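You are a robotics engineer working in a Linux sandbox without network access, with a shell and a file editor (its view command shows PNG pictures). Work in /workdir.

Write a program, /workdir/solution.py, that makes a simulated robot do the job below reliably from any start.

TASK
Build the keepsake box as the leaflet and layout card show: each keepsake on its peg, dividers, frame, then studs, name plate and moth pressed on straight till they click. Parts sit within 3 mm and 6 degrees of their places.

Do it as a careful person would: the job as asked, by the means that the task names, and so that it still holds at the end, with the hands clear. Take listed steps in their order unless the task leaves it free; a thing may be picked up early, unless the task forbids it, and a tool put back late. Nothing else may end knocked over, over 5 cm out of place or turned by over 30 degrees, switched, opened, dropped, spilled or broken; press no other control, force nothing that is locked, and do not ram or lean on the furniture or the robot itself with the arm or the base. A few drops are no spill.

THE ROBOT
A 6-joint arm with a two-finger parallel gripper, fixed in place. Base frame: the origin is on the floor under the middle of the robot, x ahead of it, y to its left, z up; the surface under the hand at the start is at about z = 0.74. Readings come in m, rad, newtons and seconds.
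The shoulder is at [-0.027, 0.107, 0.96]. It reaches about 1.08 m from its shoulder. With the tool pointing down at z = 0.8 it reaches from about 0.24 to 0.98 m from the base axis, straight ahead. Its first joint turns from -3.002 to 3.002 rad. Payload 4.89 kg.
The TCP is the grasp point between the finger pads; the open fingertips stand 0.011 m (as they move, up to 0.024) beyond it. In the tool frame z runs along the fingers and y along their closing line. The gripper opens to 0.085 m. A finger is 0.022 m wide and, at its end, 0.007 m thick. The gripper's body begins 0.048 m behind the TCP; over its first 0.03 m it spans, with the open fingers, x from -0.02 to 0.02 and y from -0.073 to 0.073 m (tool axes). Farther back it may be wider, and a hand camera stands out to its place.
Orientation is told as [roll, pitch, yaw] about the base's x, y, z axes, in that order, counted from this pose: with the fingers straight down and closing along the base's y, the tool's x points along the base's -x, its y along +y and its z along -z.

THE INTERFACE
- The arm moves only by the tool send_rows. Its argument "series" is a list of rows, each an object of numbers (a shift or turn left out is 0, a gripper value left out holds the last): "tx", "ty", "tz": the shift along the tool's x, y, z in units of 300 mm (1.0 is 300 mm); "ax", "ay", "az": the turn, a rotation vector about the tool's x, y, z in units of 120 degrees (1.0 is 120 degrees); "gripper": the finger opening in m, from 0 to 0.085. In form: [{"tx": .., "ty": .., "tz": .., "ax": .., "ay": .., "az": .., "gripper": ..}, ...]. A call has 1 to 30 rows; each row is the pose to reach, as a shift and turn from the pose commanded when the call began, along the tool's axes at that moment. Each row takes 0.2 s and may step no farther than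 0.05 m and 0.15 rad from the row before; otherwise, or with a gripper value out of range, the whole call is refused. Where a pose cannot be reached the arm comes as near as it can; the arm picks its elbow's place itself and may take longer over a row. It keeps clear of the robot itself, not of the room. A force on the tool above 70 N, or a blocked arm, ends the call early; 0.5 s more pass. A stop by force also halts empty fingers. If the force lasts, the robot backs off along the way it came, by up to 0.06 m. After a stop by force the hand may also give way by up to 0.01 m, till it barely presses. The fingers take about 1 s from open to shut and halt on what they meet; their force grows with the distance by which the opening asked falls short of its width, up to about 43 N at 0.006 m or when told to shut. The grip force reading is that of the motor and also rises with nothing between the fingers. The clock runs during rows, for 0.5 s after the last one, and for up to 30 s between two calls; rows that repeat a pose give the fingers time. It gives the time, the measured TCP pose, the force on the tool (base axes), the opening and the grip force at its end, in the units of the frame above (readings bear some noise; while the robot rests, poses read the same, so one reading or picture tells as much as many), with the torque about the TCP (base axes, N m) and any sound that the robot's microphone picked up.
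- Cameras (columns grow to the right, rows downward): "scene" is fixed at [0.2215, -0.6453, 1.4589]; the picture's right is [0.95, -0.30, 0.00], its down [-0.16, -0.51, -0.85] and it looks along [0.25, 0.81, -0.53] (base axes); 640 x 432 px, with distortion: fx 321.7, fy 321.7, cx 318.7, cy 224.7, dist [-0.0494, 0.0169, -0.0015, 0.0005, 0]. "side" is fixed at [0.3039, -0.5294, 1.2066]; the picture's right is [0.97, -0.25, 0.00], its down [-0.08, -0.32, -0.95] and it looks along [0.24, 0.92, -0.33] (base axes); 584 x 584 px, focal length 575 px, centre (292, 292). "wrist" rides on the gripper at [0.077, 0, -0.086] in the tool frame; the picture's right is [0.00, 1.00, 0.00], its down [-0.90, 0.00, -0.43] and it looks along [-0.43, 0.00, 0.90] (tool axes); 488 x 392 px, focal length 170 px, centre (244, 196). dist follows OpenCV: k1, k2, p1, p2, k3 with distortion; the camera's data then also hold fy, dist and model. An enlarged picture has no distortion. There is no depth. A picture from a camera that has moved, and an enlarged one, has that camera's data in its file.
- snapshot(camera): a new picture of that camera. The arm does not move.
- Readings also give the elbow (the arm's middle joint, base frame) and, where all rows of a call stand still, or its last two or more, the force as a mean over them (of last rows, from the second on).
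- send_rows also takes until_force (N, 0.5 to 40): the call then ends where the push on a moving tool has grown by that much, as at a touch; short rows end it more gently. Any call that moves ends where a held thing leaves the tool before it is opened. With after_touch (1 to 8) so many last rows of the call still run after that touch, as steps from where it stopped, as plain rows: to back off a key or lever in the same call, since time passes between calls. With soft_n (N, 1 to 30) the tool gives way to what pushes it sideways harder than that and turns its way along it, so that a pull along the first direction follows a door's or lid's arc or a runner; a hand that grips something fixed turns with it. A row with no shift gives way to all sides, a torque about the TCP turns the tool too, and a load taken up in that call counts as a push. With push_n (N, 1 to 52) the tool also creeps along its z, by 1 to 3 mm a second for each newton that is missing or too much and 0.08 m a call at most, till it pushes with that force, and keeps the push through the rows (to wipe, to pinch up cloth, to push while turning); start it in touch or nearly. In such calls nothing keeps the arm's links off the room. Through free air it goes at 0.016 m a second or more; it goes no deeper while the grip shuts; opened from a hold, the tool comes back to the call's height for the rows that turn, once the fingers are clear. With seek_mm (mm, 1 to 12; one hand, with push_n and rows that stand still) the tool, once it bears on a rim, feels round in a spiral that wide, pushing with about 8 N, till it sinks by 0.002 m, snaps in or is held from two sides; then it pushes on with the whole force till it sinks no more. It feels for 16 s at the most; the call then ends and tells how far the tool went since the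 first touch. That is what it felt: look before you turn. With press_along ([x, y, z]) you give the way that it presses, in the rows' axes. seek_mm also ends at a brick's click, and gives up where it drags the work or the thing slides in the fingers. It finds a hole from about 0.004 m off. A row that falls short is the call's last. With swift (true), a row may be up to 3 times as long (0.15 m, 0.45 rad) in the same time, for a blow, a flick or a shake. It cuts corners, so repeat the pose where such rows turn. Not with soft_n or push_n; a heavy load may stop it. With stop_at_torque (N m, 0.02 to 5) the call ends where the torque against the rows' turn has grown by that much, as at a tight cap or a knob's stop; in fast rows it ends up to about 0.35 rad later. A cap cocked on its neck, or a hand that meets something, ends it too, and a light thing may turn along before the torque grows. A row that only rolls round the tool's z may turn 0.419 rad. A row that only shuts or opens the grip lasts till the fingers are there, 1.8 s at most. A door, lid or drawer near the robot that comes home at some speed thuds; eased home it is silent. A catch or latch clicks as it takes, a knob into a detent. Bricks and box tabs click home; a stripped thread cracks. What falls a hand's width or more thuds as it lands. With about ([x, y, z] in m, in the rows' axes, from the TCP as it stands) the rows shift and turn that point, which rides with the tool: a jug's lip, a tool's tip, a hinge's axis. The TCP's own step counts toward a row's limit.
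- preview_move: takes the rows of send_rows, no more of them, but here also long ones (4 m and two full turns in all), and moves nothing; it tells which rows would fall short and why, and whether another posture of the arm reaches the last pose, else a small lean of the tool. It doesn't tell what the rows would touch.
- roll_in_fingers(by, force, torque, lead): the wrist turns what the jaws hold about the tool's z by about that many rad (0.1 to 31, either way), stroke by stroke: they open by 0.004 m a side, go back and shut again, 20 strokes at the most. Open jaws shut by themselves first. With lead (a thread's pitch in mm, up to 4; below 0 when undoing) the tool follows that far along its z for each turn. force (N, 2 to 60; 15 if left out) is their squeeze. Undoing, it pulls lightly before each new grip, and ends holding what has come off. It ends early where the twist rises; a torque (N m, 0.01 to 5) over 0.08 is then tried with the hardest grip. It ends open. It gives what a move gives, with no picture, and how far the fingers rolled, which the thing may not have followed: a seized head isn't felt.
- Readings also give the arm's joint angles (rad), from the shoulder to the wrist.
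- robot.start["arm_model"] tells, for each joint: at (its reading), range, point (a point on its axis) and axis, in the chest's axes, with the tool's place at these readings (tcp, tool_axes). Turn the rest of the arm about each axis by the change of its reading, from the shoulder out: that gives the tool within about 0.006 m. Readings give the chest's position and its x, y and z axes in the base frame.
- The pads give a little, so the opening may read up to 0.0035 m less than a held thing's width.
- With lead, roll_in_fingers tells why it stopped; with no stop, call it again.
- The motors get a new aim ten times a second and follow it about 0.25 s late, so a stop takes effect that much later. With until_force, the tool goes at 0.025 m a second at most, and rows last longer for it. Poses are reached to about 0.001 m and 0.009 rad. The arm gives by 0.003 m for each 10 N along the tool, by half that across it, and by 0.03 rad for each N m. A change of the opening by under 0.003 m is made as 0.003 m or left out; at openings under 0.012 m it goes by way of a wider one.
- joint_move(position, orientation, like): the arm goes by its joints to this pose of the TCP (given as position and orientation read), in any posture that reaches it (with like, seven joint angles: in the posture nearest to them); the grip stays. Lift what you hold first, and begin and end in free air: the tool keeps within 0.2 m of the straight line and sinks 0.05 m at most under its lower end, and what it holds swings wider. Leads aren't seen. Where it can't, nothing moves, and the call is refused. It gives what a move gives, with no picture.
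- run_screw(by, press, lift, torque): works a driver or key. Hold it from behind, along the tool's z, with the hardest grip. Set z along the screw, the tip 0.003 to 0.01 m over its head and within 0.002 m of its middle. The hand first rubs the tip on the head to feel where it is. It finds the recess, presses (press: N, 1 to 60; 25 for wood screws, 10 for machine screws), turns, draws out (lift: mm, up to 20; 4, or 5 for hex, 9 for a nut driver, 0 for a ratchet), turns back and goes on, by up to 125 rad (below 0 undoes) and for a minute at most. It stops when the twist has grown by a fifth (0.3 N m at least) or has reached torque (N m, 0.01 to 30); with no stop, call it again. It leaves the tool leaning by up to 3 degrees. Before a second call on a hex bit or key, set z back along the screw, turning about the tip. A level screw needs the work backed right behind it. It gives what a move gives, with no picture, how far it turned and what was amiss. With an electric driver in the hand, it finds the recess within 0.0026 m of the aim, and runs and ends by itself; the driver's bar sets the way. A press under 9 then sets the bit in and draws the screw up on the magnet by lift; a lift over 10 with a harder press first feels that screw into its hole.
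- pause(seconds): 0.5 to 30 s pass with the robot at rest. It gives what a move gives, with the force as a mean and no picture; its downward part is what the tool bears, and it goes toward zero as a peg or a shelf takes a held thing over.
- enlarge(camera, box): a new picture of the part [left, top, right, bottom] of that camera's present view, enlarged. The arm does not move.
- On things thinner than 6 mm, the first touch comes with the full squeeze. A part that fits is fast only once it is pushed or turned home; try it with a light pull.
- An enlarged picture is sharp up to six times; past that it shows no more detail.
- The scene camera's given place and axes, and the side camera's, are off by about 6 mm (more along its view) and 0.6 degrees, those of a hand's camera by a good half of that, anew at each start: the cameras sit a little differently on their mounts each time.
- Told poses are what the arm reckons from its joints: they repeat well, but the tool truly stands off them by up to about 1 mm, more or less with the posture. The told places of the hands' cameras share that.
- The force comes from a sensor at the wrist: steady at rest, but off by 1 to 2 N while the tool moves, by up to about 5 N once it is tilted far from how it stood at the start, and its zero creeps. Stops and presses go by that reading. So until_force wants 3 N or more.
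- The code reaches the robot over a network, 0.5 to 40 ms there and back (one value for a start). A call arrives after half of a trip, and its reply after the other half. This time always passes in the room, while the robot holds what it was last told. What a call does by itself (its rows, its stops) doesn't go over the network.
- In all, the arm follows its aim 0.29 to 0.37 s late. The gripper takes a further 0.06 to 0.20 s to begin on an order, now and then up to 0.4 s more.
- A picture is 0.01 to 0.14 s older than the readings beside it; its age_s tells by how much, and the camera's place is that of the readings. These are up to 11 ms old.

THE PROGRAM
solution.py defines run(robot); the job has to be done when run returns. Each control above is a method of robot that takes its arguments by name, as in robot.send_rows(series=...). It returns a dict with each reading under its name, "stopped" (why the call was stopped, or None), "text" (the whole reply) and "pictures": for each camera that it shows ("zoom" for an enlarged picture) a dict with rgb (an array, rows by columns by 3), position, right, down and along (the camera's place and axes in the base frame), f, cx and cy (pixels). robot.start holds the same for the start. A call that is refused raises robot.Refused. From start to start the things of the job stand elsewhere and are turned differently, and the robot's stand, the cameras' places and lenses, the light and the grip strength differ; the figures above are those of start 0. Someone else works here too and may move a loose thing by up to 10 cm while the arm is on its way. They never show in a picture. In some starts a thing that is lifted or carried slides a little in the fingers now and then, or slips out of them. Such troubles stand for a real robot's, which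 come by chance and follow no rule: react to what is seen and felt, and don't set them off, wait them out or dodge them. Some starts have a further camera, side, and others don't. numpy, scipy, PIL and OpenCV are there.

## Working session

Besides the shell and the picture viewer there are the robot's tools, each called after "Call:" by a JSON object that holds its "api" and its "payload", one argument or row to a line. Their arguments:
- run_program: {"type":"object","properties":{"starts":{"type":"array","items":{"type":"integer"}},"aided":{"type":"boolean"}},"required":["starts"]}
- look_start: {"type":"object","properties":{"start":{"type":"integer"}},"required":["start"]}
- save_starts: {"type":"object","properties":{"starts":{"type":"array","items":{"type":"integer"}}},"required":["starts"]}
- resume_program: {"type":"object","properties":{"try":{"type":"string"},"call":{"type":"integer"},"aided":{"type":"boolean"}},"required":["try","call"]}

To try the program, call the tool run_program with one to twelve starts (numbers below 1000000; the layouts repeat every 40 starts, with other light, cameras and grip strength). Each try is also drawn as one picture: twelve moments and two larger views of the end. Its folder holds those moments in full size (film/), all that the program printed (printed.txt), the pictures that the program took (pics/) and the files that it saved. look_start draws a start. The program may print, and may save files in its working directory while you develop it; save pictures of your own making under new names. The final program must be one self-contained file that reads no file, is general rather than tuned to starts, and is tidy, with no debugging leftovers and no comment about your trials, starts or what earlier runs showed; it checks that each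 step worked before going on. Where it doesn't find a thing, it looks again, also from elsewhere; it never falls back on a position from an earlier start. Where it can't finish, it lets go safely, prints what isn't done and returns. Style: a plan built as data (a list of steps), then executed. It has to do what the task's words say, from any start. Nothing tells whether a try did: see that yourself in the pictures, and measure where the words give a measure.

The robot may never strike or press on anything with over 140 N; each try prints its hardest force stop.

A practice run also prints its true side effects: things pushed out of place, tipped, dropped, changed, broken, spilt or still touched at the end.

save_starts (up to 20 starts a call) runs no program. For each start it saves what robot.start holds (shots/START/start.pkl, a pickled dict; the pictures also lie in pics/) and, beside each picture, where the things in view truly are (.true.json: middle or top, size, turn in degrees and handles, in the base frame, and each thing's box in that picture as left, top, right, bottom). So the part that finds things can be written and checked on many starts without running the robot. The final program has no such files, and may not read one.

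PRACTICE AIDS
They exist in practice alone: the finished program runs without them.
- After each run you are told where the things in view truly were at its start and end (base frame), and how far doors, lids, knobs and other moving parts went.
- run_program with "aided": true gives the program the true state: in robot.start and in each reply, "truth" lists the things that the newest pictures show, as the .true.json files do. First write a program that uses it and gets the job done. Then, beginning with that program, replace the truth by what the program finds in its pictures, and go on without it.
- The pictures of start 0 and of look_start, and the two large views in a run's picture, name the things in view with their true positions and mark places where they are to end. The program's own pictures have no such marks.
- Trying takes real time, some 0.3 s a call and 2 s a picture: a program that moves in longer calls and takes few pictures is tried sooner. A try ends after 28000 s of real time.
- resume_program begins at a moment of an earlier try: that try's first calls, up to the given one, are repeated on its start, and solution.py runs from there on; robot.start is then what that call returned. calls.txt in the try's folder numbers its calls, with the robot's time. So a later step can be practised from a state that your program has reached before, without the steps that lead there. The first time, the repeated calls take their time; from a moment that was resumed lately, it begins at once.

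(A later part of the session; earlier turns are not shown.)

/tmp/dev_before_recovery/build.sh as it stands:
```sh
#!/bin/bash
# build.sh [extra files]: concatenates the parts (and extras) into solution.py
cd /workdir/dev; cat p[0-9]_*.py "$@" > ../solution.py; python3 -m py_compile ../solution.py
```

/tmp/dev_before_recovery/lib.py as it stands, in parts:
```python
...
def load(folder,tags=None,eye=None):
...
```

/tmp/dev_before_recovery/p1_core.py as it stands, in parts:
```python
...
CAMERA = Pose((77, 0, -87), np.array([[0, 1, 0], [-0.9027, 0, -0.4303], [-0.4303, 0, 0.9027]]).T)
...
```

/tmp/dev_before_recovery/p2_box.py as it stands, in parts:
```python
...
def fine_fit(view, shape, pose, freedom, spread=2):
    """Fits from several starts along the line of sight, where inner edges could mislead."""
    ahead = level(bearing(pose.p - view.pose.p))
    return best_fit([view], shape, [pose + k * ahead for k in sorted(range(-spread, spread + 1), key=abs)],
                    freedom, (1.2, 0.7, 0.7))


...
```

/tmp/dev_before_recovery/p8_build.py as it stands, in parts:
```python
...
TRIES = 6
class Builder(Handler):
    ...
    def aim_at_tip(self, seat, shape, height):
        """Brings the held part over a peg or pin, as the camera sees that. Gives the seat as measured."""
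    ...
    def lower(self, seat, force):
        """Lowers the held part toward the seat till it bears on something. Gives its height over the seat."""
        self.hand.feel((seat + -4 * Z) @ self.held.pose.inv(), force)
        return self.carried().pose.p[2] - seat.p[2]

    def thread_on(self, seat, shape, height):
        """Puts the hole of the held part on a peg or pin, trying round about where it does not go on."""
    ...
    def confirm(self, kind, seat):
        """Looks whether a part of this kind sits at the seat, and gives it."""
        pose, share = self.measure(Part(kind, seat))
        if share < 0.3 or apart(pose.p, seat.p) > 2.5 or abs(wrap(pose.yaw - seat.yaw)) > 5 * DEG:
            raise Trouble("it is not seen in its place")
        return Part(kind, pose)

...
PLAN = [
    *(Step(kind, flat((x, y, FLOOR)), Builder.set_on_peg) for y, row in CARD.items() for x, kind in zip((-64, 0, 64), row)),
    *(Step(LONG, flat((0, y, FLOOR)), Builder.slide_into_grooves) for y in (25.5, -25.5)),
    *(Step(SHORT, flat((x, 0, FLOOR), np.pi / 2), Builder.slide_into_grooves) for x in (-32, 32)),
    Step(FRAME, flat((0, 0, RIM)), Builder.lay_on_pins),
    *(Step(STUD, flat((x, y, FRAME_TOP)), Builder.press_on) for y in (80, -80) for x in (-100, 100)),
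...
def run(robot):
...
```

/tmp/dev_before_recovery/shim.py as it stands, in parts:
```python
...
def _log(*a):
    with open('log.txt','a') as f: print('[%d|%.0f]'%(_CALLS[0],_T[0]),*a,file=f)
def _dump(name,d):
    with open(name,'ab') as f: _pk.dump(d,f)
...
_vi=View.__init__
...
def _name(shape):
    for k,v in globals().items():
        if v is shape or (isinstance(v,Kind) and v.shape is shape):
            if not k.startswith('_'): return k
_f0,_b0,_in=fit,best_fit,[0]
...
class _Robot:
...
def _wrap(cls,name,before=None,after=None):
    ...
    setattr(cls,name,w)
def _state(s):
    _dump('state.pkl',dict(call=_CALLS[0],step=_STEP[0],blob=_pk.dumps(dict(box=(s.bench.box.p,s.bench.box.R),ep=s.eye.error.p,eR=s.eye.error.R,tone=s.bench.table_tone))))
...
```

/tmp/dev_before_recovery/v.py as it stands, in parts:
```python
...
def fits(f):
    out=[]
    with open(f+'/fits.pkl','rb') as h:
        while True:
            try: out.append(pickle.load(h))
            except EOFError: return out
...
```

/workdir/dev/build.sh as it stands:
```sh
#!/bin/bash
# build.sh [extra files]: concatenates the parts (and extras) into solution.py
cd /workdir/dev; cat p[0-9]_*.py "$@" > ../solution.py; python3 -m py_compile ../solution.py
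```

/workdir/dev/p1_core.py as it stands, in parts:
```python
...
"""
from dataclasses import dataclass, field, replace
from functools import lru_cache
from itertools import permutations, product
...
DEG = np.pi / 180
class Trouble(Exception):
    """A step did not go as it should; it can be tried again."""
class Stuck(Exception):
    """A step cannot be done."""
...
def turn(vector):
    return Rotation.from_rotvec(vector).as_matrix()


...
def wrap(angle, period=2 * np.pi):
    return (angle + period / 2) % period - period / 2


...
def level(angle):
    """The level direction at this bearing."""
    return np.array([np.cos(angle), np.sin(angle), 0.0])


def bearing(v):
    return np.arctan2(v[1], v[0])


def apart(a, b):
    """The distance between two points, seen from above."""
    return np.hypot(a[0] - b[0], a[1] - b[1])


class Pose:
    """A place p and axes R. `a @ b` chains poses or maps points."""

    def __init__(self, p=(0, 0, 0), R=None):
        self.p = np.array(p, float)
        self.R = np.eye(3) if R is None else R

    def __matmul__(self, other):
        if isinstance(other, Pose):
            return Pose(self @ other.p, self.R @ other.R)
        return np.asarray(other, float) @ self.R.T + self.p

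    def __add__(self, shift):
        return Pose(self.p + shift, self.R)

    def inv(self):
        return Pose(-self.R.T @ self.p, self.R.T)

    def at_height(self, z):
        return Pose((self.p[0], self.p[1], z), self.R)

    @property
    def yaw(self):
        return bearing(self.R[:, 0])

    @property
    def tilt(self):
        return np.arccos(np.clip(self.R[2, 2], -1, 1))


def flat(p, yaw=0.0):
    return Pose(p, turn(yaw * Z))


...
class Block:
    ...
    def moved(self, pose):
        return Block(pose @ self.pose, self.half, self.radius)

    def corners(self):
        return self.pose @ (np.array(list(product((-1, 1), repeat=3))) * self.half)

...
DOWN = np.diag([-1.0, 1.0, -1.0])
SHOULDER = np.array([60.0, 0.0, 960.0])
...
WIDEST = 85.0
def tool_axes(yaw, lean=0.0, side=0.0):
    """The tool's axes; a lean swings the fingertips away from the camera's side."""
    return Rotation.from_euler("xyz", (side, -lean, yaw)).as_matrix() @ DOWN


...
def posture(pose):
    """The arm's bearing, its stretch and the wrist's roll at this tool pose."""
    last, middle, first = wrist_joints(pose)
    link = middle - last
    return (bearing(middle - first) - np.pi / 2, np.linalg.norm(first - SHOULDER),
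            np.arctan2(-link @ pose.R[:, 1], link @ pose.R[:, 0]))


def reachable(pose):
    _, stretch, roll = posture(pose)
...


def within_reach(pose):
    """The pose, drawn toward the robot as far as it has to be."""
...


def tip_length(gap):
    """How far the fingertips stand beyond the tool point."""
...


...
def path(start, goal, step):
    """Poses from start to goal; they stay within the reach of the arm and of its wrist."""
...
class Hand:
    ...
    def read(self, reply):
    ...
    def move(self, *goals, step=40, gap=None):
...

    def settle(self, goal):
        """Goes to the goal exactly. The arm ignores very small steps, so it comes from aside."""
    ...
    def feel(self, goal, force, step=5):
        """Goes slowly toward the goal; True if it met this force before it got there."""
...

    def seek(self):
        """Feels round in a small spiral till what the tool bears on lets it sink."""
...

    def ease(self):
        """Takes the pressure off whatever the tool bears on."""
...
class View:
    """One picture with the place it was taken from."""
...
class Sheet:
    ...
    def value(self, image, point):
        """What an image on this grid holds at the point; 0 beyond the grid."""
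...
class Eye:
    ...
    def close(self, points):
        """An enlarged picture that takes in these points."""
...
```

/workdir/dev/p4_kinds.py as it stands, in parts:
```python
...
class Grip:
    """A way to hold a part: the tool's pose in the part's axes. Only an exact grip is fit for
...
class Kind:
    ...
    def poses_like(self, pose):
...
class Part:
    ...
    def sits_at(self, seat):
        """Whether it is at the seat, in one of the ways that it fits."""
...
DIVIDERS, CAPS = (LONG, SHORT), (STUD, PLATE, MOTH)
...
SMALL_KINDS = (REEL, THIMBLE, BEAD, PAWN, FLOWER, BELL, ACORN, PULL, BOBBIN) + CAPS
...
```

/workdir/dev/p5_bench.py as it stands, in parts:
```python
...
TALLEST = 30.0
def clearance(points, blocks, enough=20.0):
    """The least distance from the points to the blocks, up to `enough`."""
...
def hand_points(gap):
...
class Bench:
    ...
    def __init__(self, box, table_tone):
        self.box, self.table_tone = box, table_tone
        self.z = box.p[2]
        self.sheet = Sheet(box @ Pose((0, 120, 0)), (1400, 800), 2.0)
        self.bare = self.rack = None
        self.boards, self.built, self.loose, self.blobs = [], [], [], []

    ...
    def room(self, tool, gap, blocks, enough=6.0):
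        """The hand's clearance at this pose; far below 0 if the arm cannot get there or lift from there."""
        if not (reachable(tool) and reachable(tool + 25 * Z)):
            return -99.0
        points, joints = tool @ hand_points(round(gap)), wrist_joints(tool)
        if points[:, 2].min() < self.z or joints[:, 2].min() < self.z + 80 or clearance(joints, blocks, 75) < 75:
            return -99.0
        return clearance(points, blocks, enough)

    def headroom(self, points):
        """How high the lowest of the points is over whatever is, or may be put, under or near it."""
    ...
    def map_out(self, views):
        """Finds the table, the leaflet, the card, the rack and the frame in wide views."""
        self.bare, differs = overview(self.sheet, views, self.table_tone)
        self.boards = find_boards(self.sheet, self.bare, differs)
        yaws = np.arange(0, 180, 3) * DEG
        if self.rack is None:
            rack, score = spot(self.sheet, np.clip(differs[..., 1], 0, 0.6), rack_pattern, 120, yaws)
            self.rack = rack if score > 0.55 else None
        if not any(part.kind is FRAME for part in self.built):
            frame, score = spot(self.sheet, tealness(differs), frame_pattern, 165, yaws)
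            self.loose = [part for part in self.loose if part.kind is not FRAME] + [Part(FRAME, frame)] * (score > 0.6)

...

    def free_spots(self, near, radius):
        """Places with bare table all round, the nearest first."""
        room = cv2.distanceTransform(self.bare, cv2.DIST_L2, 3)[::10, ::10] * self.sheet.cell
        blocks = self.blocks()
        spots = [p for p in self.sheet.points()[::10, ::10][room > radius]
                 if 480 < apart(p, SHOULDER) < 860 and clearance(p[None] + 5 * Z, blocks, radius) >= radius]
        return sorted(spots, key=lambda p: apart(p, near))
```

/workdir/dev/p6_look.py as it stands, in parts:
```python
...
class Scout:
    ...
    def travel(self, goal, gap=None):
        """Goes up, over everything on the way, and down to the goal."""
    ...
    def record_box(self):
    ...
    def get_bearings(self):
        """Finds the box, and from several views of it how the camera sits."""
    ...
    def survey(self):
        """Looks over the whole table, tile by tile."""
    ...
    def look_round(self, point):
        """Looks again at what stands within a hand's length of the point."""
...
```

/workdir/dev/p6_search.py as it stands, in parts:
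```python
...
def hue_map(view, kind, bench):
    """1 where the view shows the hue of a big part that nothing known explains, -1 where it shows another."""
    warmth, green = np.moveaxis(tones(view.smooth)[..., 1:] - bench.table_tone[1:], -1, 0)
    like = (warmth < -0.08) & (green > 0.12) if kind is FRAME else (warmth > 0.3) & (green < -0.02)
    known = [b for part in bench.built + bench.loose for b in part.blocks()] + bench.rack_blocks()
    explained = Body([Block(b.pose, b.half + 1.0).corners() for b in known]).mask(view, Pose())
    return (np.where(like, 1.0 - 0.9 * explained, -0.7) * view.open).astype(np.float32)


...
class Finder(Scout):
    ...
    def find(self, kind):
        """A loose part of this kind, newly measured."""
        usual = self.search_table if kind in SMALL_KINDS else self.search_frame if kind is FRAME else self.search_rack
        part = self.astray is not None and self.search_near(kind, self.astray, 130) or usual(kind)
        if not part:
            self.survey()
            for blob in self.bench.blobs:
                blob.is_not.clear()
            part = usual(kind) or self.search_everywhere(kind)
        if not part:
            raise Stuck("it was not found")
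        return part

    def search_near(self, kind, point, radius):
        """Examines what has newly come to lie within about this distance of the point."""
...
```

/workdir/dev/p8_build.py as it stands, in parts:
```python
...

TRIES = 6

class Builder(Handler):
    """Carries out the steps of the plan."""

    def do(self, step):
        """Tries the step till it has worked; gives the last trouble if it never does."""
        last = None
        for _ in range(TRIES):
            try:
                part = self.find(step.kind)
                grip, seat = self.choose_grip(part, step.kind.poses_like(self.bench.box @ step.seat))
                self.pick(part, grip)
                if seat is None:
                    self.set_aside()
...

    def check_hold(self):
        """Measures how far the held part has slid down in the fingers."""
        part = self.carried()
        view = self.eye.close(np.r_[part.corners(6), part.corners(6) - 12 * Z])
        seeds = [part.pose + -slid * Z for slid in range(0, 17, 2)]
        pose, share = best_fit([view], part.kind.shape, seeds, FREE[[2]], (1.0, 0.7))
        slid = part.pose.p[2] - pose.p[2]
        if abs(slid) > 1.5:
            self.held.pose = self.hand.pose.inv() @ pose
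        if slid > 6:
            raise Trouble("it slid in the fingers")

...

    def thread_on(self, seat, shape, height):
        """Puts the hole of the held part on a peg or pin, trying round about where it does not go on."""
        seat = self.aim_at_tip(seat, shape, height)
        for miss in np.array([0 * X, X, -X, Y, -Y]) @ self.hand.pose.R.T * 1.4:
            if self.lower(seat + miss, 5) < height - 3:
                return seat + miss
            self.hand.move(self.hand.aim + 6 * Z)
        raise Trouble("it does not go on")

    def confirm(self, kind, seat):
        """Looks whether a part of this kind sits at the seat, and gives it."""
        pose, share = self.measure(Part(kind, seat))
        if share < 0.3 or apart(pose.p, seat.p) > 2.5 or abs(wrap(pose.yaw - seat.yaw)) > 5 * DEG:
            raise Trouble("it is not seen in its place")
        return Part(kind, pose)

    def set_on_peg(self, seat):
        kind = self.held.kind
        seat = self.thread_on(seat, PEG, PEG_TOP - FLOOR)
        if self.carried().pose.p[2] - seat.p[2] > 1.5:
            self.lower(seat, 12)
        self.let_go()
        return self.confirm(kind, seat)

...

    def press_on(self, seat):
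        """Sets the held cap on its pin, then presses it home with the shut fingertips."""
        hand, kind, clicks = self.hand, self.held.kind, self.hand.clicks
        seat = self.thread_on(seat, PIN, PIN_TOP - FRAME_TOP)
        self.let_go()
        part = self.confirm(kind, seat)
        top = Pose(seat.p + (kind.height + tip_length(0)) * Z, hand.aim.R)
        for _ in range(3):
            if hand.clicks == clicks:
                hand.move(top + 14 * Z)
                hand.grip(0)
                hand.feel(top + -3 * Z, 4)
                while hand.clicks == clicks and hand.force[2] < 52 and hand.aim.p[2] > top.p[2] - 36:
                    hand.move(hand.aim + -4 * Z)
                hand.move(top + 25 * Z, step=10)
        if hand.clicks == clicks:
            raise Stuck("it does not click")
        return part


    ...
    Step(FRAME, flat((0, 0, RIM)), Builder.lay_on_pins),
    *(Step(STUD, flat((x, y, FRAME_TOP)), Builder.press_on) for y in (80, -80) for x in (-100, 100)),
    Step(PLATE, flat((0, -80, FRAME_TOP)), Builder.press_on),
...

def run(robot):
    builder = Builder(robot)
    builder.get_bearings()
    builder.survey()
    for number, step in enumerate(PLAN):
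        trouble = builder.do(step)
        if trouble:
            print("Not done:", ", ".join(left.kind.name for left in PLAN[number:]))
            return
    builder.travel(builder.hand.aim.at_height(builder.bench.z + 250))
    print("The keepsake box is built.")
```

View /workdir/pics/m.png

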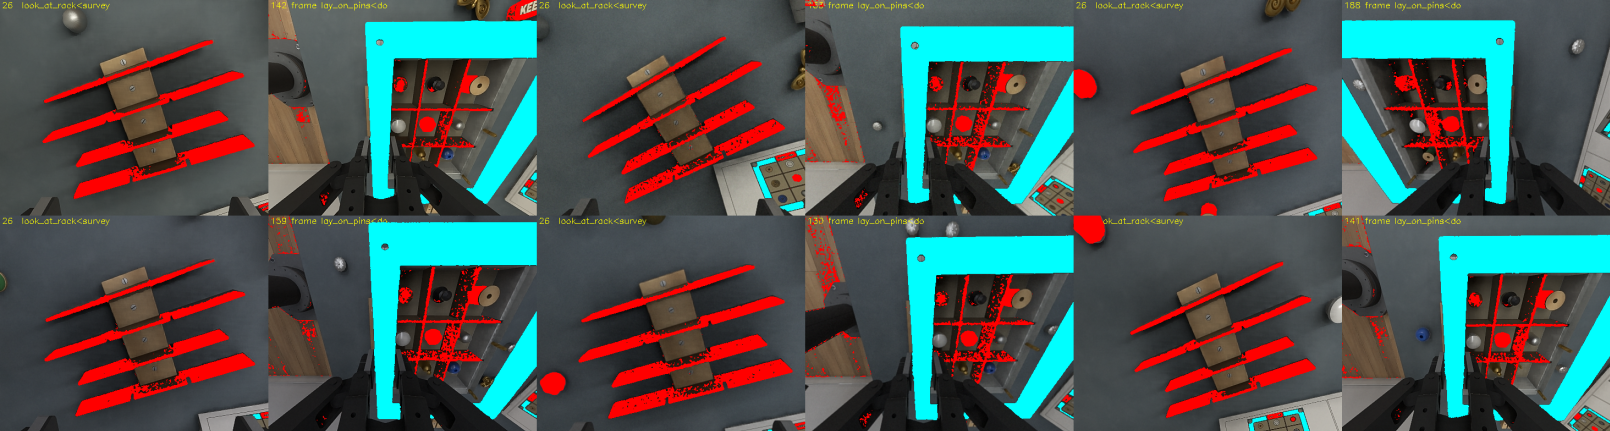

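```bash
cd /workdir/dev; sed -i 's/(warmth > 0.3) & (green < -0.02)/(warmth > 0.24) \& (green < -0.005)/' p6_search.py
cat > p7_handle.py <<'E'
# ---------------------------------------------------------------- taking and putting down

LEANS = np.array([0, 15, -15, 30, -30, 40, -40, 48, -48, -55, -60]) * DEG
EDGE_GRIP_DEPTH = 2.0


def crowding(room):
    return 1.5 * max(0.0, 6 - room)


def bite(points, shift, depth):
    """How the pads meet a part given by points in the tool's axes, if their middle line is at x = shift
    and their tips at z = depth. Gives where the two faces are, and a cost; None for a poor hold."""
    inside = np.minimum(11 - np.abs(points[:, 0] - shift), depth - points[:, 2])
    points, inside = points[inside > -0.7], inside[inside > -0.7]
    if len(points) == 0:
        return None
    faces = points[:, 1].min(), points[:, 1].max()
    touching = [np.abs(points[:, 1] - face) < 0.5 for face in faces]
    hold = min(inside[t].max() for t in touching)
    skew = np.linalg.norm(np.subtract(*(points[t].mean(0) for t in touching))[::2])
    return (faces, 2 * max(0.0, 5 - hold) + skew) if hold > 1.5 and faces[1] - faces[0] > 8 else None


def righting_grips(part, table):
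    """Grips of a small part that lies anyhow, each with the lean that puts it down most nearly upright."""
    kind, up = part.kind, part.pose.R[:, 2]
    across = bearing(np.cross(up, Z)) if np.sin(part.pose.tilt) > 0.2 else part.pose.yaw
    for yaw, lean in product(across + np.arange(24) * 15 * DEG, LEANS):
        axes = tool_axes(yaw, lean)
        points = (part.pose @ kind.skin - part.middle) @ axes
        tilts = [np.arccos(np.clip(tool_axes(0, then)[2] @ axes.T @ up, -1, 1)) / DEG for then in LEANS]
        best = np.argmin(np.maximum(tilts, 6) / 4 + np.abs(LEANS))
        down = tool_axes(0, LEANS[best])
        options = []
        for shift, depth in product(range(-12, 13, 3), range(-4, 15, 2)):
            tips = np.array([(shift - 11, 0, depth), (shift + 11, 0, depth)])
            over = part.middle[2] + (tips @ axes[2]).min() - part.points()[:, 2].min()
            found = over > 0.5 and part.middle[2] + (tips @ axes[2]).min() > table + 0.5 and bite(points, shift, depth)
            if found:
                fall = max(0.0, (points @ down[2]).min() - (tips @ down[2]).min())
                options.append((found[1] + 0.7 * fall + abs(shift) / 8, shift, depth, found[0]))
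        for (cost, shift, depth, faces), play in product(sorted(options)[:12:2], (12, 5)):
            middle, width = np.mean(faces), faces[1] - faces[0]
            opening = 2 * np.abs(points[:, 1] - middle).max() + play
            tool = Pose(part.middle + axes @ (shift, middle, depth - tip_length(width)), axes)
            cost += max(tilts[best], 6) / 4 + abs(lean) + abs(LEANS[best]) + (12 - play) / 3
            if opening < WIDEST:
                yield Grip(part.pose.inv() @ tool, width, opening - width, cost, exact=False, down=down)


def edge_grips(part, table):
    """Grips across the two long edges of a divider that lies on its face."""
    into = -np.sign(part.pose.R[2, 1]) * Y
    for side, shift, depth, play in product((-1, 1), (0, -5, 5, -20, 20, -40, 40, -60, 60), (EDGE_GRIP_DEPTH, 1.0), (14, 7)):
        axes = np.array([np.cross(side * Z, into), side * Z, into]).T
        pose = Pose(part.kind.middle + shift * X + (depth - tip_length(31)) * into, axes)
        yield Grip(pose, 31, play, abs(shift) / 3 + 10 * (abs(shift) > 5) + 3 * (EDGE_GRIP_DEPTH - depth) + (14 - play) / 3,
                   exact=False, down=DOWN)


class Handler(Finder):
    """Takes parts up and puts them down. `held` is the part in the fingers, in the tool's axes."""

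    def __init__(self, robot):
        super().__init__(robot)
        self.grip = self.taken_at = None

    def grips_for(self, part):
        standing = abs(part.pose.p[2] - self.bench.z) < 0.1 and part.pose.tilt < 0.01
        if part.kind in SMALL_KINDS and not standing:
            return righting_grips(part, self.bench.z)
        if part.kind in DIVIDERS and part.pose.tilt > 45 * DEG:
            return edge_grips(part, self.bench.z)
        return part.kind.grips

    def best_place(self, grip, places, blocks):
        """Of these poses for a part, the one that is easiest with this grip, and its cost."""
        best = (None, np.inf)
        for pose in sorted(places, key=lambda pose: abs(posture(pose @ grip.pose)[2])):
            twist = abs(posture(pose @ grip.pose)[2]) / 2
            if twist < best[1]:
                room = self.bench.room(pose @ grip.pose, grip.release, blocks)
                if room > 0.5 and twist + crowding(room) < best[1]:
                    best = (pose, twist + crowding(room))
        return best

    def choose_grip(self, part, seats):
        """The best grip of the part, and the seat to take it to; no seat if the grip is only
        good for moving the part to an easier place."""
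        blocks = self.bench.blocks(without=part)
        best, least = None, np.inf
        for grip in sorted(self.grips_for(part), key=lambda grip: grip.cost):
            tool = grip.tool(part.pose)
            cost = grip.cost + abs(posture(tool)[2]) / 2 + 10 * (not grip.exact)
            if cost >= least:
                continue
            room = self.bench.room(tool, grip.width + grip.play, blocks)
            if room < 1 or cost + crowding(room) >= least:
                continue
            room = min(room, *(self.bench.room(tool + up * Z, grip.width + grip.play, blocks) for up in (12, 25)))
            seat, seating = self.best_place(grip, seats, blocks) if grip.exact else (None, 0.0)
            cost += crowding(room) + min(seating, 20)
            if room > 0.5 and cost < least and (seat or not grip.exact or part.kind in SMALL_KINDS):
                best, least = (grip, seat), cost
        if best is None:
            raise Trouble("there is no room to grip it")
        return best

    def measure(self, part):
        """Looks at the part where it is thought to be. Gives its pose and the share that fits."""
        view = self.eye.close(part.corners(9))
        shape, freedom = part.kind.shape, part.kind.freedom
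        found = fit([view], shape, part.pose, freedom, (4, 2, 1, 0.7))
        if part.kind in SMALL_KINDS:
            found = max(found, fine_fit(view, shape, part.pose, freedom), key=lambda found: found[1])
        return found

    def pick(self, part, grip):
        hand, kind, usual = self.hand, part.kind, grip.down is None
        opening = grip.width + grip.play
        lowest = (grip.tool(part.pose) @ hand_points(round(opening)))[:, 2].min()
        rise = max(self.bench.z + TALLEST + 12, part.corners()[:, 2].max() + 10) - lowest
        self.travel(within_reach(grip.tool(part.pose) + rise * Z), opening)
        pose, share = self.measure(part)
        if share < (0.35 if usual else 0.25) or apart(pose.p, part.pose.p) > 4:
            raise Trouble("it is no longer where it was seen")
        part.pose = pose if usual else part.pose
        tool = grip.tool(part.pose)
        hand.settle(within_reach(tool + rise * Z))
        if hand.feel(tool, 5) and hand.pose.p[2] > tool.p[2] + 1.5:
            raise Trouble("the fingers met something on the way down")
        if usual:
            pose, share = self.measure(part)
            if share < 0.25 or apart(pose.p, part.pose.p) > 3:
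                raise Trouble("it is not between the fingers")
        hand.grip(0)
        if not hand.holding or abs(hand.gap - grip.width) > (1.3 + 0.03 * grip.width if usual else 0.3 * grip.width):
            gap = hand.gap
            hand.grip(opening)
            raise Trouble("what the fingers closed on is %.0f mm wide" % gap)
        self.bench.loose.remove(part)
        self.grip, self.held, self.taken_at = grip, Part(kind, grip.pose.inv()), hand.pose
        if usual and kind in SMALL_KINDS:
            shift = grip.pose.inv() @ (part.pose.inv() @ pose.p) - self.held.pose.p
            standing = (hand.pose @ (self.held.pose + shift * X)).at_height(part.pose.p[2])
            self.held.pose = hand.pose.inv() @ self.measure(Part(kind, standing))[0]
        hand.move(hand.aim + 20 * (tool.R @ grip.pose.R[2] if usual else Z), step=10)

    def carried(self):
        """The held part in the base frame."""
        return Part(self.held.kind, self.hand.pose @ self.held.pose)

    def let_go(self):
        """Opens the fingers a little and lifts them clear."""
        hand = self.hand
        hand.ease()
        self.astray = self.carried().middle
        hand.grip(self.grip.release)
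        self.held = None
        hand.move(within_reach(hand.aim + 45 * Z), step=15)

    def put_back(self):
        """Puts the held part down where it was taken from."""
        self.travel(self.taken_at + 55 * Z)
        self.hand.settle(self.taken_at + 25 * Z)
        self.hand.feel(self.taken_at + -2 * Z, 10)
        self.let_go()

    def free_place(self):
        """A tool pose that rests the held part, or the fingertips, on a free bit of table."""
        bench, held, grip = self.bench, self.held, self.grip
        axes = grip.pose.R if grip.down is None else grip.down
        outline = np.vstack([b.skin(10) for b in held.blocks()])
        lowest = (np.vstack([held.points(), hand_points(round(grip.release))]) @ axes[2]).min()
        blocks = bench.blocks()
        for margin in (45, 28, 16):
            for point in bench.free_spots(self.hand.pose.p, margin)[:120]:
                turns = [turn(yaw * DEG * Z) @ axes for yaw in range(0, 360, 15)]
                tools = [Pose(point - R @ held.middle * (1, 1, 0) + (0.2 - lowest) * Z, R) for R in turns]
                for tool in sorted(tools, key=lambda tool: abs(posture(tool)[2])):
                    if (bench.is_free(tool @ outline, blocks, margin - 12) and reachable(tool + 60 * Z)
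                            and bench.room(tool, grip.release, blocks) >= 6):
                        return tool
        raise Trouble("there is no free place on the table")

    def touch_down(self, tool):
        self.travel(tool + (TALLEST + 12) * Z)
        self.hand.feel(tool + -3 * Z, 4)
        if self.hand.pose.p[2] > tool.p[2] + 14:
            raise Trouble("something is in the way on the table")

    def set_aside(self):
        """Puts the held part down on a free bit of table, as nearly upright as the grip allows."""
        self.touch_down(self.free_place())
        self.let_go()

    def stand_up(self):
        """Turns a grip on a divider's edges into one on its faces. The tool tips up past level, so that
        the divider topples onto the lower finger; then it is stood on the table and taken higher up."""
        hand, held = self.hand, self.held
        place = self.free_place()
        outward = bearing(place.p - SHOULDER)
        top_side = np.sign(held.pose.R[1, 2])
        high = Pose(place.p, tool_axes(outward - top_side * np.pi / 2)).at_height(self.bench.z + 330)
        self.travel(high)
        hand.move(Pose(high.p, turn(-110 * DEG * level(outward + np.pi / 2)) @ high.R), step=25)
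        hand.grip(37)
        hand.grip(37)
        hand.grip(0)
        if abs(hand.gap - 3) > 1.5:
            hand.holding = False
            raise Trouble("it did not topple onto the finger")
        self.grip = next(grip for grip in held.kind.grips if np.allclose(grip.pose.p, (0, 0, 14 + tip_length(3))))
        held.pose = Pose((held.middle[0], 0, tip_length(3) - EDGE_GRIP_DEPTH), self.grip.pose.R.T)
        hand.move(high, step=25)
        self.touch_down(place)
        hand.ease()
        hand.grip(12)
        hand.move(hand.aim + 14 * Z, step=5)
        hand.grip(0)
        if abs(hand.gap - 3) > 1.5:
            hand.holding = False
            raise Trouble("it did not stand between the fingers")
        held.pose.p[2] = hand.pose.p[2] - self.bench.z
        self.taken_at = hand.pose
        hand.move(hand.aim + 20 * Z, step=10)


E
python3 - <<'E'
def sub(f,a,b,n=1):
    s=open(f).read(); assert a in s,(f,a); open(f,'w').write(s.replace(a,b,n))
s=open('p5_bench.py').read(); a=s.index('    def free_spots')
s=s[:a]+'''    def is_free(self, points, blocks, margin):
        """Whether there is bare table under the points and for this far round them."""
        return (all(self.sheet.value(self.elbow_room, point) > margin for point in points)
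                and clearance(points, blocks, margin) >= margin)

    def free_spots(self, near, radius):
        """Places with bare table all round that are easy to reach, the nearest first."""
        blocks = self.blocks()
        spots = [p for p in self.sheet.points()[::12, ::12].reshape(-1, 3)
                 if 480 < apart(p, SHOULDER) < 830 and self.is_free(p[None] + 5 * Z, blocks, radius)]
        return sorted(spots, key=lambda p: apart(p, near))


'''
open('p5_bench.py','w').write(s)
sub('p5_bench.py','self.bare = self.rack = None','self.bare = self.elbow_room = self.rack = None')
sub('p5_bench.py','''        self.boards = find_boards''','''        self.elbow_room = cv2.distanceTransform(self.bare, cv2.DIST_L2, 3) * self.sheet.cell
        self.boards = find_boards''')
sub('p5_bench.py','points[:, 2].min() < self.z or','points[:, 2].min() < self.z - 1 or')
sub('p4_kinds.py','''    @property
    def middle(self):
        return self.height / 2 * Z
''','''    @cached_property
    def middle(self):
        return self.height / 2 * Z

    @cached_property
    def skin(self):
        return np.vstack([b.skin(1.5) for b in self.blocks])
''')
sub('p1_core.py','from functools import lru_cache','from functools import cached_property, lru_cache')
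sub('p1_core.py','dataclass, field, replace','dataclass, field')
s=open('p8_build.py').read()
a=s.index('TRIES = 6'); b=s.index('    def check_hold')
s=s[:a]+'''TRIES = 14


class Builder(Handler):
    """Carries out the steps of the plan."""

    def do(self, step):
        """Tries the step till it has worked."""
        self.record_box()
        self.astray, trouble = None, None
        for _ in range(TRIES):
            try:
                if trouble:
                    self.free_hand()
                    trouble = None
                part = self.attempt(step)
                if part:
                    return self.bench.built.append(part)
            except Trouble as new:
                trouble = new
                print("%s: %s" % (step.kind.name, trouble))
        raise Stuck(str(trouble or "it could not be set upright"))

    def attempt(self, step):
        """One try at the step. Gives the part once it is fitted; None if it could only be moved."""
        seat = self.bench.box @ step.seat
        seats = step.kind.poses_like(seat)
        part = self.find(step.kind)
        self.astray = part.middle
        if part.sits_at(seat):
            self.bench.loose.remove(part)
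            part.pose = flat((*part.pose.p[:2], seat.p[2]), part.pose.yaw)
        else:
            grip, seat = self.choose_grip(part, seats)
            self.pick(part, grip)
            if seat is None and step.kind in DIVIDERS and abs(grip.pose.p[0]) < 6:
                self.stand_up()
                seat, _ = self.best_place(self.grip, seats, self.bench.blocks())
            if seat is None:
                return self.set_aside()
            part = step.place(self, seat)
        if step.press:
            self.press_home(part)
        return part

    def free_hand(self):
        """After a trouble: lifts the hand clear and puts down what it still holds."""
        hand, bench = self.hand, self.bench
        if self.held and not hand.holding:
            self.astray, self.held = self.carried().middle, None
        bench.loose = [part for part in bench.loose
                       if self.astray is None or apart(part.middle, self.astray) > 5 or self.held]
        hand.ease()
        hand.move(within_reach(hand.aim.at_height(max(hand.aim.p[2] + 20, bench.z + 120))), step=15)
        if self.held:
            self.set_aside() if self.held.kind in SMALL_KINDS or self.grip.down is not None else self.put_back()

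'''+s[b:]
a=s.index('    def thread_on'); b=s.index('    def confirm')
s=s[:a]+'''    def thread_on(self, seat, shape, height):
        """Puts the hole of the held part on a peg or pin, feeling for it if need be. Gives the seat as measured."""
        seat = self.aim_at_tip(seat, shape, height)
        if self.lower(seat, 5) > height - 3:
            self.hand.seek()
            pose = self.carried().pose
            if pose.p[2] - seat.p[2] > height - 3:
                raise Trouble("it does not go on")
            self.held.pose = self.hand.pose.inv() @ Pose((*seat.p[:2], pose.p[2]), pose.R)
        return seat

'''+s[b:]
a=s.index('    def press_on'); b=s.index('CARD = ')
s=s[:a]+'''    def set_on_pin(self, seat):
        kind = self.held.kind
        self.clicks_before = self.hand.clicks
        seat = self.thread_on(seat, PIN, PIN_TOP - FRAME_TOP)
        self.let_go()
        return self.confirm(kind, seat)

    def press_home(self, part):
        """Presses a cap that sits on its pin straight down with the shut fingertips, till it clicks."""
        hand = self.hand
        top = Pose(part.pose.p + (part.kind.height + tip_length(0)) * Z, tool_axes(hand.aim.yaw + np.pi))
        for _ in range(3):
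            if hand.clicks == self.clicks_before:
                self.travel(top + 30 * Z)
                hand.grip(0)
                hand.move(top + 12 * Z)
                hand.feel(top + -3 * Z, 4)
                while hand.clicks == self.clicks_before and hand.force[2] < 52 and hand.aim.p[2] > top.p[2] - 36:
                    hand.move(hand.aim + -4 * Z)
                hand.move(top + 25 * Z, step=10)
        if hand.clicks == self.clicks_before:
            raise Trouble("it does not click")


@dataclass
class Step:
    """Take a part of this kind and place it at this seat, which is given in the box's axes."""
    kind: Kind
    seat: Pose
    place: callable
    press: bool = False


'''+s[b:]
s=s.replace("Builder.press_on)","Builder.set_on_pin, press=True)")
s=s.replace('''        self.astray, trouble = None, None
''','''        self.astray, self.clicks_before, trouble = None, self.hand.clicks, None
''').replace('''        self.clicks_before = self.hand.clicks
        seat = self.thread_on''','''        seat = self.thread_on''').replace('''    """Carries out the steps of the plan."""
''','''    """Carries out the steps of the plan."""

    clicks_before = 0
''')
a=s.index('def run(robot)')
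s=s[:a]+'''def run(robot):
    builder, left = Builder(robot), list(PLAN)
    try:
        builder.get_bearings()
        builder.survey()
        while left:
            builder.do(left[0])
            left.pop(0)
        builder.record_box()
        print("The keepsake box is built.")
    except (Stuck, Trouble, robot.Refused) as reason:
        builder.give_up()
        print("Stopped, as %s. Not done: %s." % (reason, ", ".join(step.kind.name for step in left) or "the last look"))


'''
s=s.replace('''    def check_hold''','''    def give_up(self):
        """Lets go of whatever is held as safely as it can, and takes the hand away."""
        hand = self.hand
        for way in (self.free_hand, self.lower_and_open):
            with suppress(Trouble, hand.robot.Refused):
                if self.bench:
                    way()
        with suppress(Trouble, hand.robot.Refused):
            hand.move(within_reach(hand.aim.at_height(max(hand.aim.p[2], TABLE + 250))))

    def lower_and_open(self):
        if self.held:
            self.hand.feel(self.hand.aim.at_height(self.bench.z), 4)
            self.let_go()

    def check_hold''')
open('p8_build.py','w').write(s)
sub('p1_core.py','from dataclasses','from contextlib import suppress\nfrom dataclasses')
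E
grep -n "look_round\|fixed_blocks" p*.py
```

```text
p6_look.py:134:    def look_round(self, point):
p6_look.py:150:                self.look_round(point - 10 * Z)
p6_search.py:220:        self.look_round(np.r_[part.middle[:2], bench.z])
```

```bash
cd /workdir/dev; python3 - <<'E'
def sub(f,a,b,n=1):
    s=open(f).read(); assert a in s,(f,a); open(f,'w').write(s.replace(a,b,n))
sub('p7_handle.py','''            hand.holding = False
''','',2)
sub('p6_search.py','''        part = self.astray is not None and self.search_near(kind, self.astray, 130) or usual(kind)
        if not part:
            self.survey()''','''        if self.astray is not None:
            part = self.search_near(kind, self.astray, 130)
            if part:
                return part
            self.look_round(np.r_[self.astray[:2], self.bench.z])
        part = usual(kind)
        if not part:
            self.survey()''')
s=open('shim.py').read()
a=s.index('def _state(s)')
s=s[:a]+'''import io as _io, os as _os
class _P(_pk.Pickler):
    def persistent_id(s,o):
        if isinstance(o,_Robot): return ('robot',)
        if isinstance(o,Kind): return ('kind',_name(o.shape))
        if isinstance(o,View): return ('view',getattr(o,'src',None),o.n)
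        if isinstance(o,type) and globals().get(o.__name__) is o and o.__module__==Pose.__module__: return ('cls',o.__name__)
def _state(s,why):
    try:
        f=_io.BytesIO(); _P(f).dump(s); _dump('state.pkl',dict(call=_CALLS[0],why=why,step=_NSTEP[0],data=f.getvalue()))
    except Exception as e: _log('no state',repr(e))
def _each(name):
    with open(name,'rb') as f:
        while True:
            try: yield _pk.load(f)
            except EOFError: return
def _restore(run,call,robot=None):
    d=[q for q in _each('/workdir/runs/%s/state.pkl'%run) if q['call']==call][0]; made=[]; cache={}
    class U(_pk.Unpickler):
        def persistent_load(s,i):
            if i[0]=='robot': return robot
            if i[0] in('kind','cls'): return globals()[i[1]]
            src=i[1] or run
            if src not in cache: cache[src]=list(_each('/workdir/runs/%s/views.pkl'%src))
            q=cache[src][i[2]]; v=View.__new__(View); h=type('H',(),dict(pose=Pose(q['p'],q['R']),gap=q['gap'])); e=type('E',(),dict(error=Pose(q['ep'],q['eR'])))
            _vi(v,dict(q['pic'],rgb=cv2.imdecode(q['pic']['rgb'],1)),h,e); v.src,v.n=src,i[2]; return v
    _CALLS[0]=call
    return U(_io.BytesIO(d['data'])).load(),d
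_NSTEP=[-1]
def _b_do(s,step):
    _NSTEP[0]=[i for i,q in enumerate(PLAN) if q is step][0]
    _STEP[0]=step.kind.name.split()[0]; _log('== STEP',_NSTEP[0],step.kind.name,'real %.0f'%(_time.time()-_t0)); _state(s,'do')
def _pp(b,part): return '%s tilt %.0f yaw %.0f'%(b.box.inv()@part.middle,part.pose.tilt/DEG,wrap(part.pose.yaw-b.box.yaw)/DEG)
def _located(name):
    f=globals()[name]
    def w(views,kind,where,bench):
        _in[0]+=1; t=_time.time()
        try: r=f(views,kind,where,bench)
        finally: _in[0]-=1
        _log('  ',name,'v%d-%d'%(views[0].n,views[-1].n),_pp(bench,r[0]),'score %.2f'%r[1],'cpu %.0f'%(_time.time()-t))
        for v in views: _dump('fits.pkl',dict(v=v.n,shape=_name(kind.shape),p=r[0].pose.p,R=r[0].pose.R,share=r[1],who=name))
        try:
            g=_io.BytesIO(); _P(g).dump((views,kind,where,bench)); _dump('cases.pkl',dict(call=_CALLS[0],name=name,data=g.getvalue()))
        except Exception as e: _log('no case',repr(e))
        return r
    globals()[name]=w
_t0=_time.time()
if 'Builder' in globals():
    _located('locate_small'); _located('locate_big')
    _wrap(Builder,'do',_b_do,lambda s,r,st:_log('   ->',(s.bench.box.inv()@s.bench.built[-1].pose).p))
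    _wrap(Builder,'get_bearings',after=lambda s,r:(_pk.dump(dict(p=s.bench.box.p,R=s.bench.box.R,ep=s.eye.error.p,eR=s.eye.error.R,tone=s.bench.table_tone),open('box2.pkl','wb')),_log('box',s.bench.box.p,s.bench.box.yaw/DEG,s.eye.error.p,_os.getcwd(),_os.path.isdir('/workdir/runs'))))
    _wrap(Builder,'survey',after=lambda s,r:_log('survey',len(s.bench.blobs),'blobs',len(s.bench.boards)//2,'boards',s.bench.rack is not None,[p.kind.name for p in s.bench.loose]))
    _wrap(Builder,'find',after=lambda s,r,*a:_log('  found',_pp(s.bench,r)))
    _wrap(Builder,'choose_grip',after=lambda s,r,part,*a:_log('  grip cost %.1f'%r[0].cost,r[0].pose.p,'w %.1f'%r[0].width,'lean %.0f'%(np.arccos(np.clip(-r[0].tool(part.pose).R[2,2],-1,1))/DEG),'rock %.0f'%(r[0].rock/DEG),'play %.0f'%r[0].play,'seat',r[1] is not None,'' if r[0].down is None else 'RESCUE then %.0f -> tilt %.0f'%(np.arccos(np.clip(-r[0].down[2,2],-1,1))/DEG,Pose(R=r[0].down@r[0].pose.R.T).tilt/DEG)))
    _wrap(Builder,'pick',after=lambda s,r,*a:_log('  held gap %.1f'%s.hand.gap,s.held.pose.p,'nominal',s.grip.pose.inv().p))
    _wrap(Builder,'lower',after=lambda s,r,*a:_log('  lower -> %.1f'%r))
    _wrap(Builder,'free_hand',before=lambda s:(_log('   free_hand'),_state(s,'free_hand')))
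    _wrap(Builder,'examine_small',before=lambda s,k,l,c:_log('   lead',s.bench.box.inv()@l))
    _wrap(Hand,'seek',before=lambda s:_log('   SEEK'))
    for _n in ('set_aside','put_back','look_round','stand_up','search_everywhere'): _wrap(Builder,_n,before=lambda s,*a,_n=_n,**k:_log('  ',_n))
    for _n in ('rest_on_rim','slide_into_grooves','lay_on_pins','press_home','check_hold','thread_on','confirm','travel','let_go'): _wrap(Builder,_n)
    _run=run
    def run(robot):
        _run(_Robot(robot)); _log('END real %.0f'%(_time.time()-_t0))
'''
open('shim.py','w').write(s)
E
cat > t_drop.py <<'E'
# ======== practice of the recovery: lets parts fall on purpose
def _dropper(step,rng,p_box,tilts):
    place=step.place; done=[0]
    def w(self,seat):
        if done[0]: return place(self,seat)
        done[0]=1; h=self.hand; box=self.bench.box; kind=self.held.kind
        for _ in range(200):
            if rng.random()<p_box: pt=box@(rng.uniform(-75,75),rng.uniform(-55,55),0) if kind in SMALL_KINDS else seat.p+rng.normal(size=3)*15
            else: t=rng.uniform(0.0,0.7); pt=h.pose.p*(1-t)+seat.p*t
            if kind in CAPS and (np.abs(box.inv()@pt)[:2]<(150,130)).all(): continue
            a=rng.choice(tilts)*DEG
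            R=(turn(rng.normal()*0.3*Z)@h.aim.R@turn(a*X*rng.choice([-1,1]))) if kind not in SMALL_KINDS or rng.random()<0.3 else h.aim.R@turn(-a*Y*np.sign(1))
            if kind in SMALL_KINDS and (R@CAMERA.p)[2]<50: R=h.aim.R@turn(a*Y)
            tool=Pose(pt-R@self.held.middle,R)
            pts=np.vstack([hand_points(round(h.gap+20))[::5]]+[b.skin(6) for b in self.held.blocks()])
            tool=tool+(12-self.bench.headroom(tool@pts))*Z
            if self.bench.room(tool,h.gap+20,self.bench.blocks())>=6: break
        self.travel(tool); _log('  FORCED DROP at',_pp(self.bench,self.carried()))
        h.grip(min(85,h.gap+20)); h.grip(0); h.holding=False
        raise Trouble('forced drop')
    step.place=w
def _go(b,steps):
    for i in steps:
        try: b.do(PLAN[i])
        except Stuck as e:
            print('SKIP',PLAN[i].kind.name,e); _log('SKIP',e)
            if b.held: b.give_up()
    b.record_box(); _log('END real %.0f'%(_time.time()-_t0)); print('built',len(b.bench.built),'clicks',b.hand.clicks)
E
cat > t_1.py <<'E'
def run(robot):
    b=Builder(_Robot(robot)); b.get_bearings(); b.survey()
    rng=np.random.default_rng(int(abs(b.bench.box.p[0])*10))
    for s in PLAN[:9]: _dropper(s,rng,0.6,(0,50,60))
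    _go(b,sorted(rng.choice(9,5,replace=False)))
E
./build.sh shim.py t_drop.py t_1.py
cat > lg.sh <<'E'
#!/bin/bash
# lg.sh run start from-pattern lines [drop-pattern]
grep -v "look_at_rack\|search_rack\|recognise\|calibrate${5:+\|$5}" /workdir/runs/$1_start$2/log.txt | awk -v p="$3" '$0~p{f=1} f' | sed -e 's/the force on the tool changed.*/FORCE/' -e 's/; the commanded pose.*//' -e 's/stopped in //' -e 's/  */ /g' | cut -c1-150 | head -${4:-30}
E
cat > sm.sh <<'E'
#!/bin/bash
# sm.sh run [start]: what happened, in short
for f in /workdir/runs/$1_start${2:-*}; do echo "#### $(basename $f)"; grep "STEP\|TROUBLE\|FORCED\|locate_\|RESCUE\|SKIP\|END\|SEEK\|survey \|stand_up\|everywhere\|no state\|no case" $f/log.txt | grep -v "fit v" | sed -e 's/; the commanded pose.*//' -e 's/stopped in //' -e 's/  */ /g' -e 's/|[0-9]*\]/]/' -e 's/grip cost \([0-9.]*\) \[[^]]*\]/grip \1/' -e 's/ rock 0//' -e 's/ seat False//' -e 's/ real [0-9]*//' -e 's/\.\([0-9]\)[0-9]* /.\1 /g' | cut -c1-120; done
E
chmod +x sm.sh
```

```text
(no output)
```

Call:
{"api": "run_program", "payload": {
  "starts": [2,5,8]
}}

```text
start 2: the program ran to its end; ended at 1040 s after 633 calls; force stops 0; side effects: none; picture: runs/026_start2/film.png
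truly, at the start (base frame, m): long divider middle [0.841, 0.4, 0.76], turned -45.0 degrees; short divider middle [0.816, 0.375, 0.76], turned -45.0 degrees; long divider middle [0.89, 0.449, 0.76], turned -45.0 degrees; short divider middle [0.865, 0.424, 0.76], turned -45.0 degrees; red thread reel middle [0.598, 0.296, 0.754], turned 127.0 degrees; silver thimble middle [0.723, 0.575, 0.752], turned 90.0 degrees; blue melon bead middle [0.882, 0.222, 0.75], turned -5.0 degrees; chess pawn middle [0.631, 0.245, 0.755], turned -93.0 degrees; clay flower middle [0.649, 0.34, 0.751], turned -154.0 degrees; brass bell middle [0.682, 0.189, 0.754], turned 65.0 degrees; wooden acorn middle [0.761, 0.185, 0.754], turned 46.0 degrees; china drawer pull middle [0.831, 0.254, 0.752], turned -33.0 degrees; green thread bobbin middle [0.507, 0.371, 0.75], turned 34.0 degrees; face frame middle [0.325, 0.681, 0.746], turned -47.0 degrees; corner stud middle [0.661, 0.642, 0.745], turned -75.0 degrees; corner stud middle [0.493, 0.784, 0.745], turned 44.0 degrees
truly, at the end (base frame, m): long divider middle [0.841, 0.4, 0.76], turned -45.0 degrees; short divider middle [0.816, 0.375, 0.76], turned -45.0 degrees; long divider middle [0.89, 0.449, 0.76], turned -45.0 degrees; short divider middle [0.865, 0.424, 0.76], turned -45.0 degrees; red thread reel middle [0.574, 0.594, 0.76], turned 131.0 degrees; silver thimble middle [0.723, 0.575, 0.752], turned 90.0 degrees; blue melon bead middle [0.882, 0.222, 0.75], turned -5.0 degrees; chess pawn middle [0.631, 0.245, 0.755], turned -93.0 degrees; clay flower middle [0.583, 0.512, 0.757], turned 120.0 degrees; brass bell middle [0.682, 0.189, 0.754], turned 65.0 degrees; wooden acorn middle [0.501, 0.522, 0.759], turned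 -51.0 degrees; china drawer pull middle [0.547, 0.476, 0.758], turned -47.0 degrees; green thread bobbin middle [0.592, 0.431, 0.756], turned -4.0 degrees; face frame middle [0.325, 0.681, 0.746], turned -47.0 degrees; corner stud middle [0.661, 0.642, 0.745], turned -75.0 degrees; corner stud middle [0.493, 0.784, 0.745], turned 44.0 degrees
reel: forced drop
flower: forced drop
acorn: forced drop
acorn: what the fingers closed on is 0 mm wide
pull: forced drop
bobbin: forced drop
built 5 clicks 0

start 5: the program ran to its end; ended at 1029 s after 625 calls; force stops 0; side effects: none; picture: runs/026_start5/film.png
truly, at the start (base frame, m): long divider middle [0.735, 0.364, 0.76], turned -45.0 degrees; short divider middle [0.71, 0.339, 0.76], turned -45.0 degrees; long divider middle [0.784, 0.414, 0.76], turned -45.0 degrees; short divider middle [0.759, 0.389, 0.76], turned -45.0 degrees; red thread reel middle [0.862, 0.439, 0.754], turned 30.0 degrees; silver thimble middle [0.567, 0.355, 0.752], turned 30.0 degrees; blue melon bead middle [0.749, 0.172, 0.75], turned -159.0 degrees; chess pawn middle [0.57, 0.286, 0.755], turned -100.0 degrees; clay flower middle [0.612, 0.219, 0.751], turned -146.0 degrees; brass bell middle [0.459, 0.289, 0.754], turned -105.0 degrees; wooden acorn middle [0.684, 0.522, 0.754], turned -85.0 degrees; china drawer pull middle [0.676, 0.297, 0.752], turned 38.0 degrees; green thread bobbin middle [0.613, 0.382, 0.75], turned -147.0 degrees; face frame middle [0.168, 0.707, 0.746], turned 145.0 degrees; corner stud middle [0.475, 0.661, 0.745], turned -123.0 degrees; corner stud middle [0.608, 0.601, 0.745], turned 81.0 degrees
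truly, at the end (base frame, m): long divider middle [0.735, 0.364, 0.76], turned -45.0 degrees; short divider middle [0.71, 0.339, 0.76], turned -45.0 degrees; long divider middle [0.784, 0.414, 0.76], turned -45.0 degrees; short divider middle [0.759, 0.389, 0.76], turned -45.0 degrees; red thread reel middle [0.862, 0.439, 0.754], turned 30.0 degrees; silver thimble middle [0.514, 0.514, 0.758], turned 141.0 degrees; blue melon bead middle [0.559, 0.469, 0.756], turned 154.0 degrees; chess pawn middle [0.57, 0.286, 0.755], turned -100.0 degrees; clay flower middle [0.612, 0.219, 0.751], turned -146.0 degrees; brass bell middle [0.523, 0.433, 0.76], turned -127.0 degrees; wooden acorn middle [0.396, 0.487, 0.759], turned -131.0 degrees; china drawer pull middle [0.442, 0.442, 0.758], turned 15.0 degrees; green thread bobbin middle [0.613, 0.382, 0.75], turned -147.0 degrees; face frame middle [0.168, 0.707, 0.746], turned 145.0 degrees; corner stud middle [0.475, 0.661, 0.745], turned -123.0 degrees; corner stud middle [0.608, 0.601, 0.745], turned 81.0 degrees
thimble: forced drop
bead: forced drop
bell: forced drop
bell: it is no longer where it was seen
acorn: forced drop
acorn: what the fingers closed on is 0 mm wide
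acorn: a move was stopped: the arm fell short
acorn: a move was stopped: the part slipped out
acorn: what the fingers closed on is 0 mm wide
acorn: a move was stopped: the arm fell short
pull: forced drop
built 5 clicks 0

start 8: the program ran to its end; ended at 1258 s after 700 calls; force stops 0; side effects: none; picture: runs/026_start8/film.png
truly, at the start (base frame, m): long divider middle [0.4, -0.629, 0.76], turned -135.0 degrees; short divider middle [0.375, -0.604, 0.76], turned -135.0 degrees; long divider middle [0.449, -0.678, 0.76], turned -135.0 degrees; short divider middle [0.424, -0.653, 0.76], turned -135.0 degrees; red thread reel middle [0.47, -0.772, 0.754], turned 92.0 degrees; silver thimble middle [0.358, -0.432, 0.752], turned -127.0 degrees; blue melon bead middle [0.276, -0.571, 0.75], turned -44.0 degrees; chess pawn middle [0.306, -0.442, 0.755], turned -63.0 degrees; clay flower middle [0.308, -0.753, 0.751], turned -140.0 degrees; brass bell middle [0.334, -0.549, 0.754], turned -108.0 degrees; wooden acorn middle [0.292, -0.38, 0.754], turned -1.0 degrees; china drawer pull middle [0.226, -0.488, 0.752], turned -145.0 degrees; green thread bobbin middle [0.256, -0.52, 0.75], turned -42.0 degrees; face frame middle [0.683, -0.117, 0.746], turned -36.0 degrees; corner stud middle [0.551, -0.204, 0.745], turned 86.0 degrees; corner stud middle [0.583, -0.242, 0.745], turned 140.0 degrees
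truly, at the end (base frame, m): long divider middle [0.4, -0.628, 0.761], turned -134.0 degrees; short divider middle [0.375, -0.604, 0.76], turned -136.0 degrees; long divider middle [0.448, -0.677, 0.761], turned -135.0 degrees; short divider middle [0.424, -0.653, 0.76], turned -135.0 degrees; red thread reel middle [0.594, -0.362, 0.76], turned 111.0 degrees; silver thimble middle [0.549, -0.407, 0.758], turned -84.0 degrees; blue melon bead middle [0.276, -0.571, 0.75], turned -44.0 degrees; chess pawn middle [0.306, -0.442, 0.755], turned -63.0 degrees; clay flower middle [0.35, -0.647, 0.751], turned -154.0 degrees; brass bell middle [0.468, -0.417, 0.76], turned -83.0 degrees; wooden acorn middle [0.292, -0.38, 0.754], turned -1.0 degrees; china drawer pull middle [0.226, -0.488, 0.752], turned -145.0 degrees; green thread bobbin middle [0.431, -0.381, 0.756], turned 171.0 degrees; face frame middle [0.683, -0.117, 0.746], turned -36.0 degrees; corner stud middle [0.551, -0.204, 0.745], turned 86.0 degrees; corner stud middle [0.583, -0.242, 0.745], turned 140.0 degrees
reel: forced drop
thimble: it is no longer where it was seen
thimble: forced drop
flower: forced drop
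flower: there is no room to grip it
flower: there is no room to grip it
flower: there is no room to grip it
flower: there is no room to grip it
flower: there is no room to grip it
flower: there is no room to grip it
flower: there is no room to grip it
flower: there is no room to grip it
flower: there is no room to grip it
flower: there is no room to grip it
flower: there is no room to grip it
flower: there is no room to grip it
flower: there is no room to grip it
SKIP flower there is no room to grip it
bell: forced drop
bobbin: forced drop
built 4 clicks 0
```

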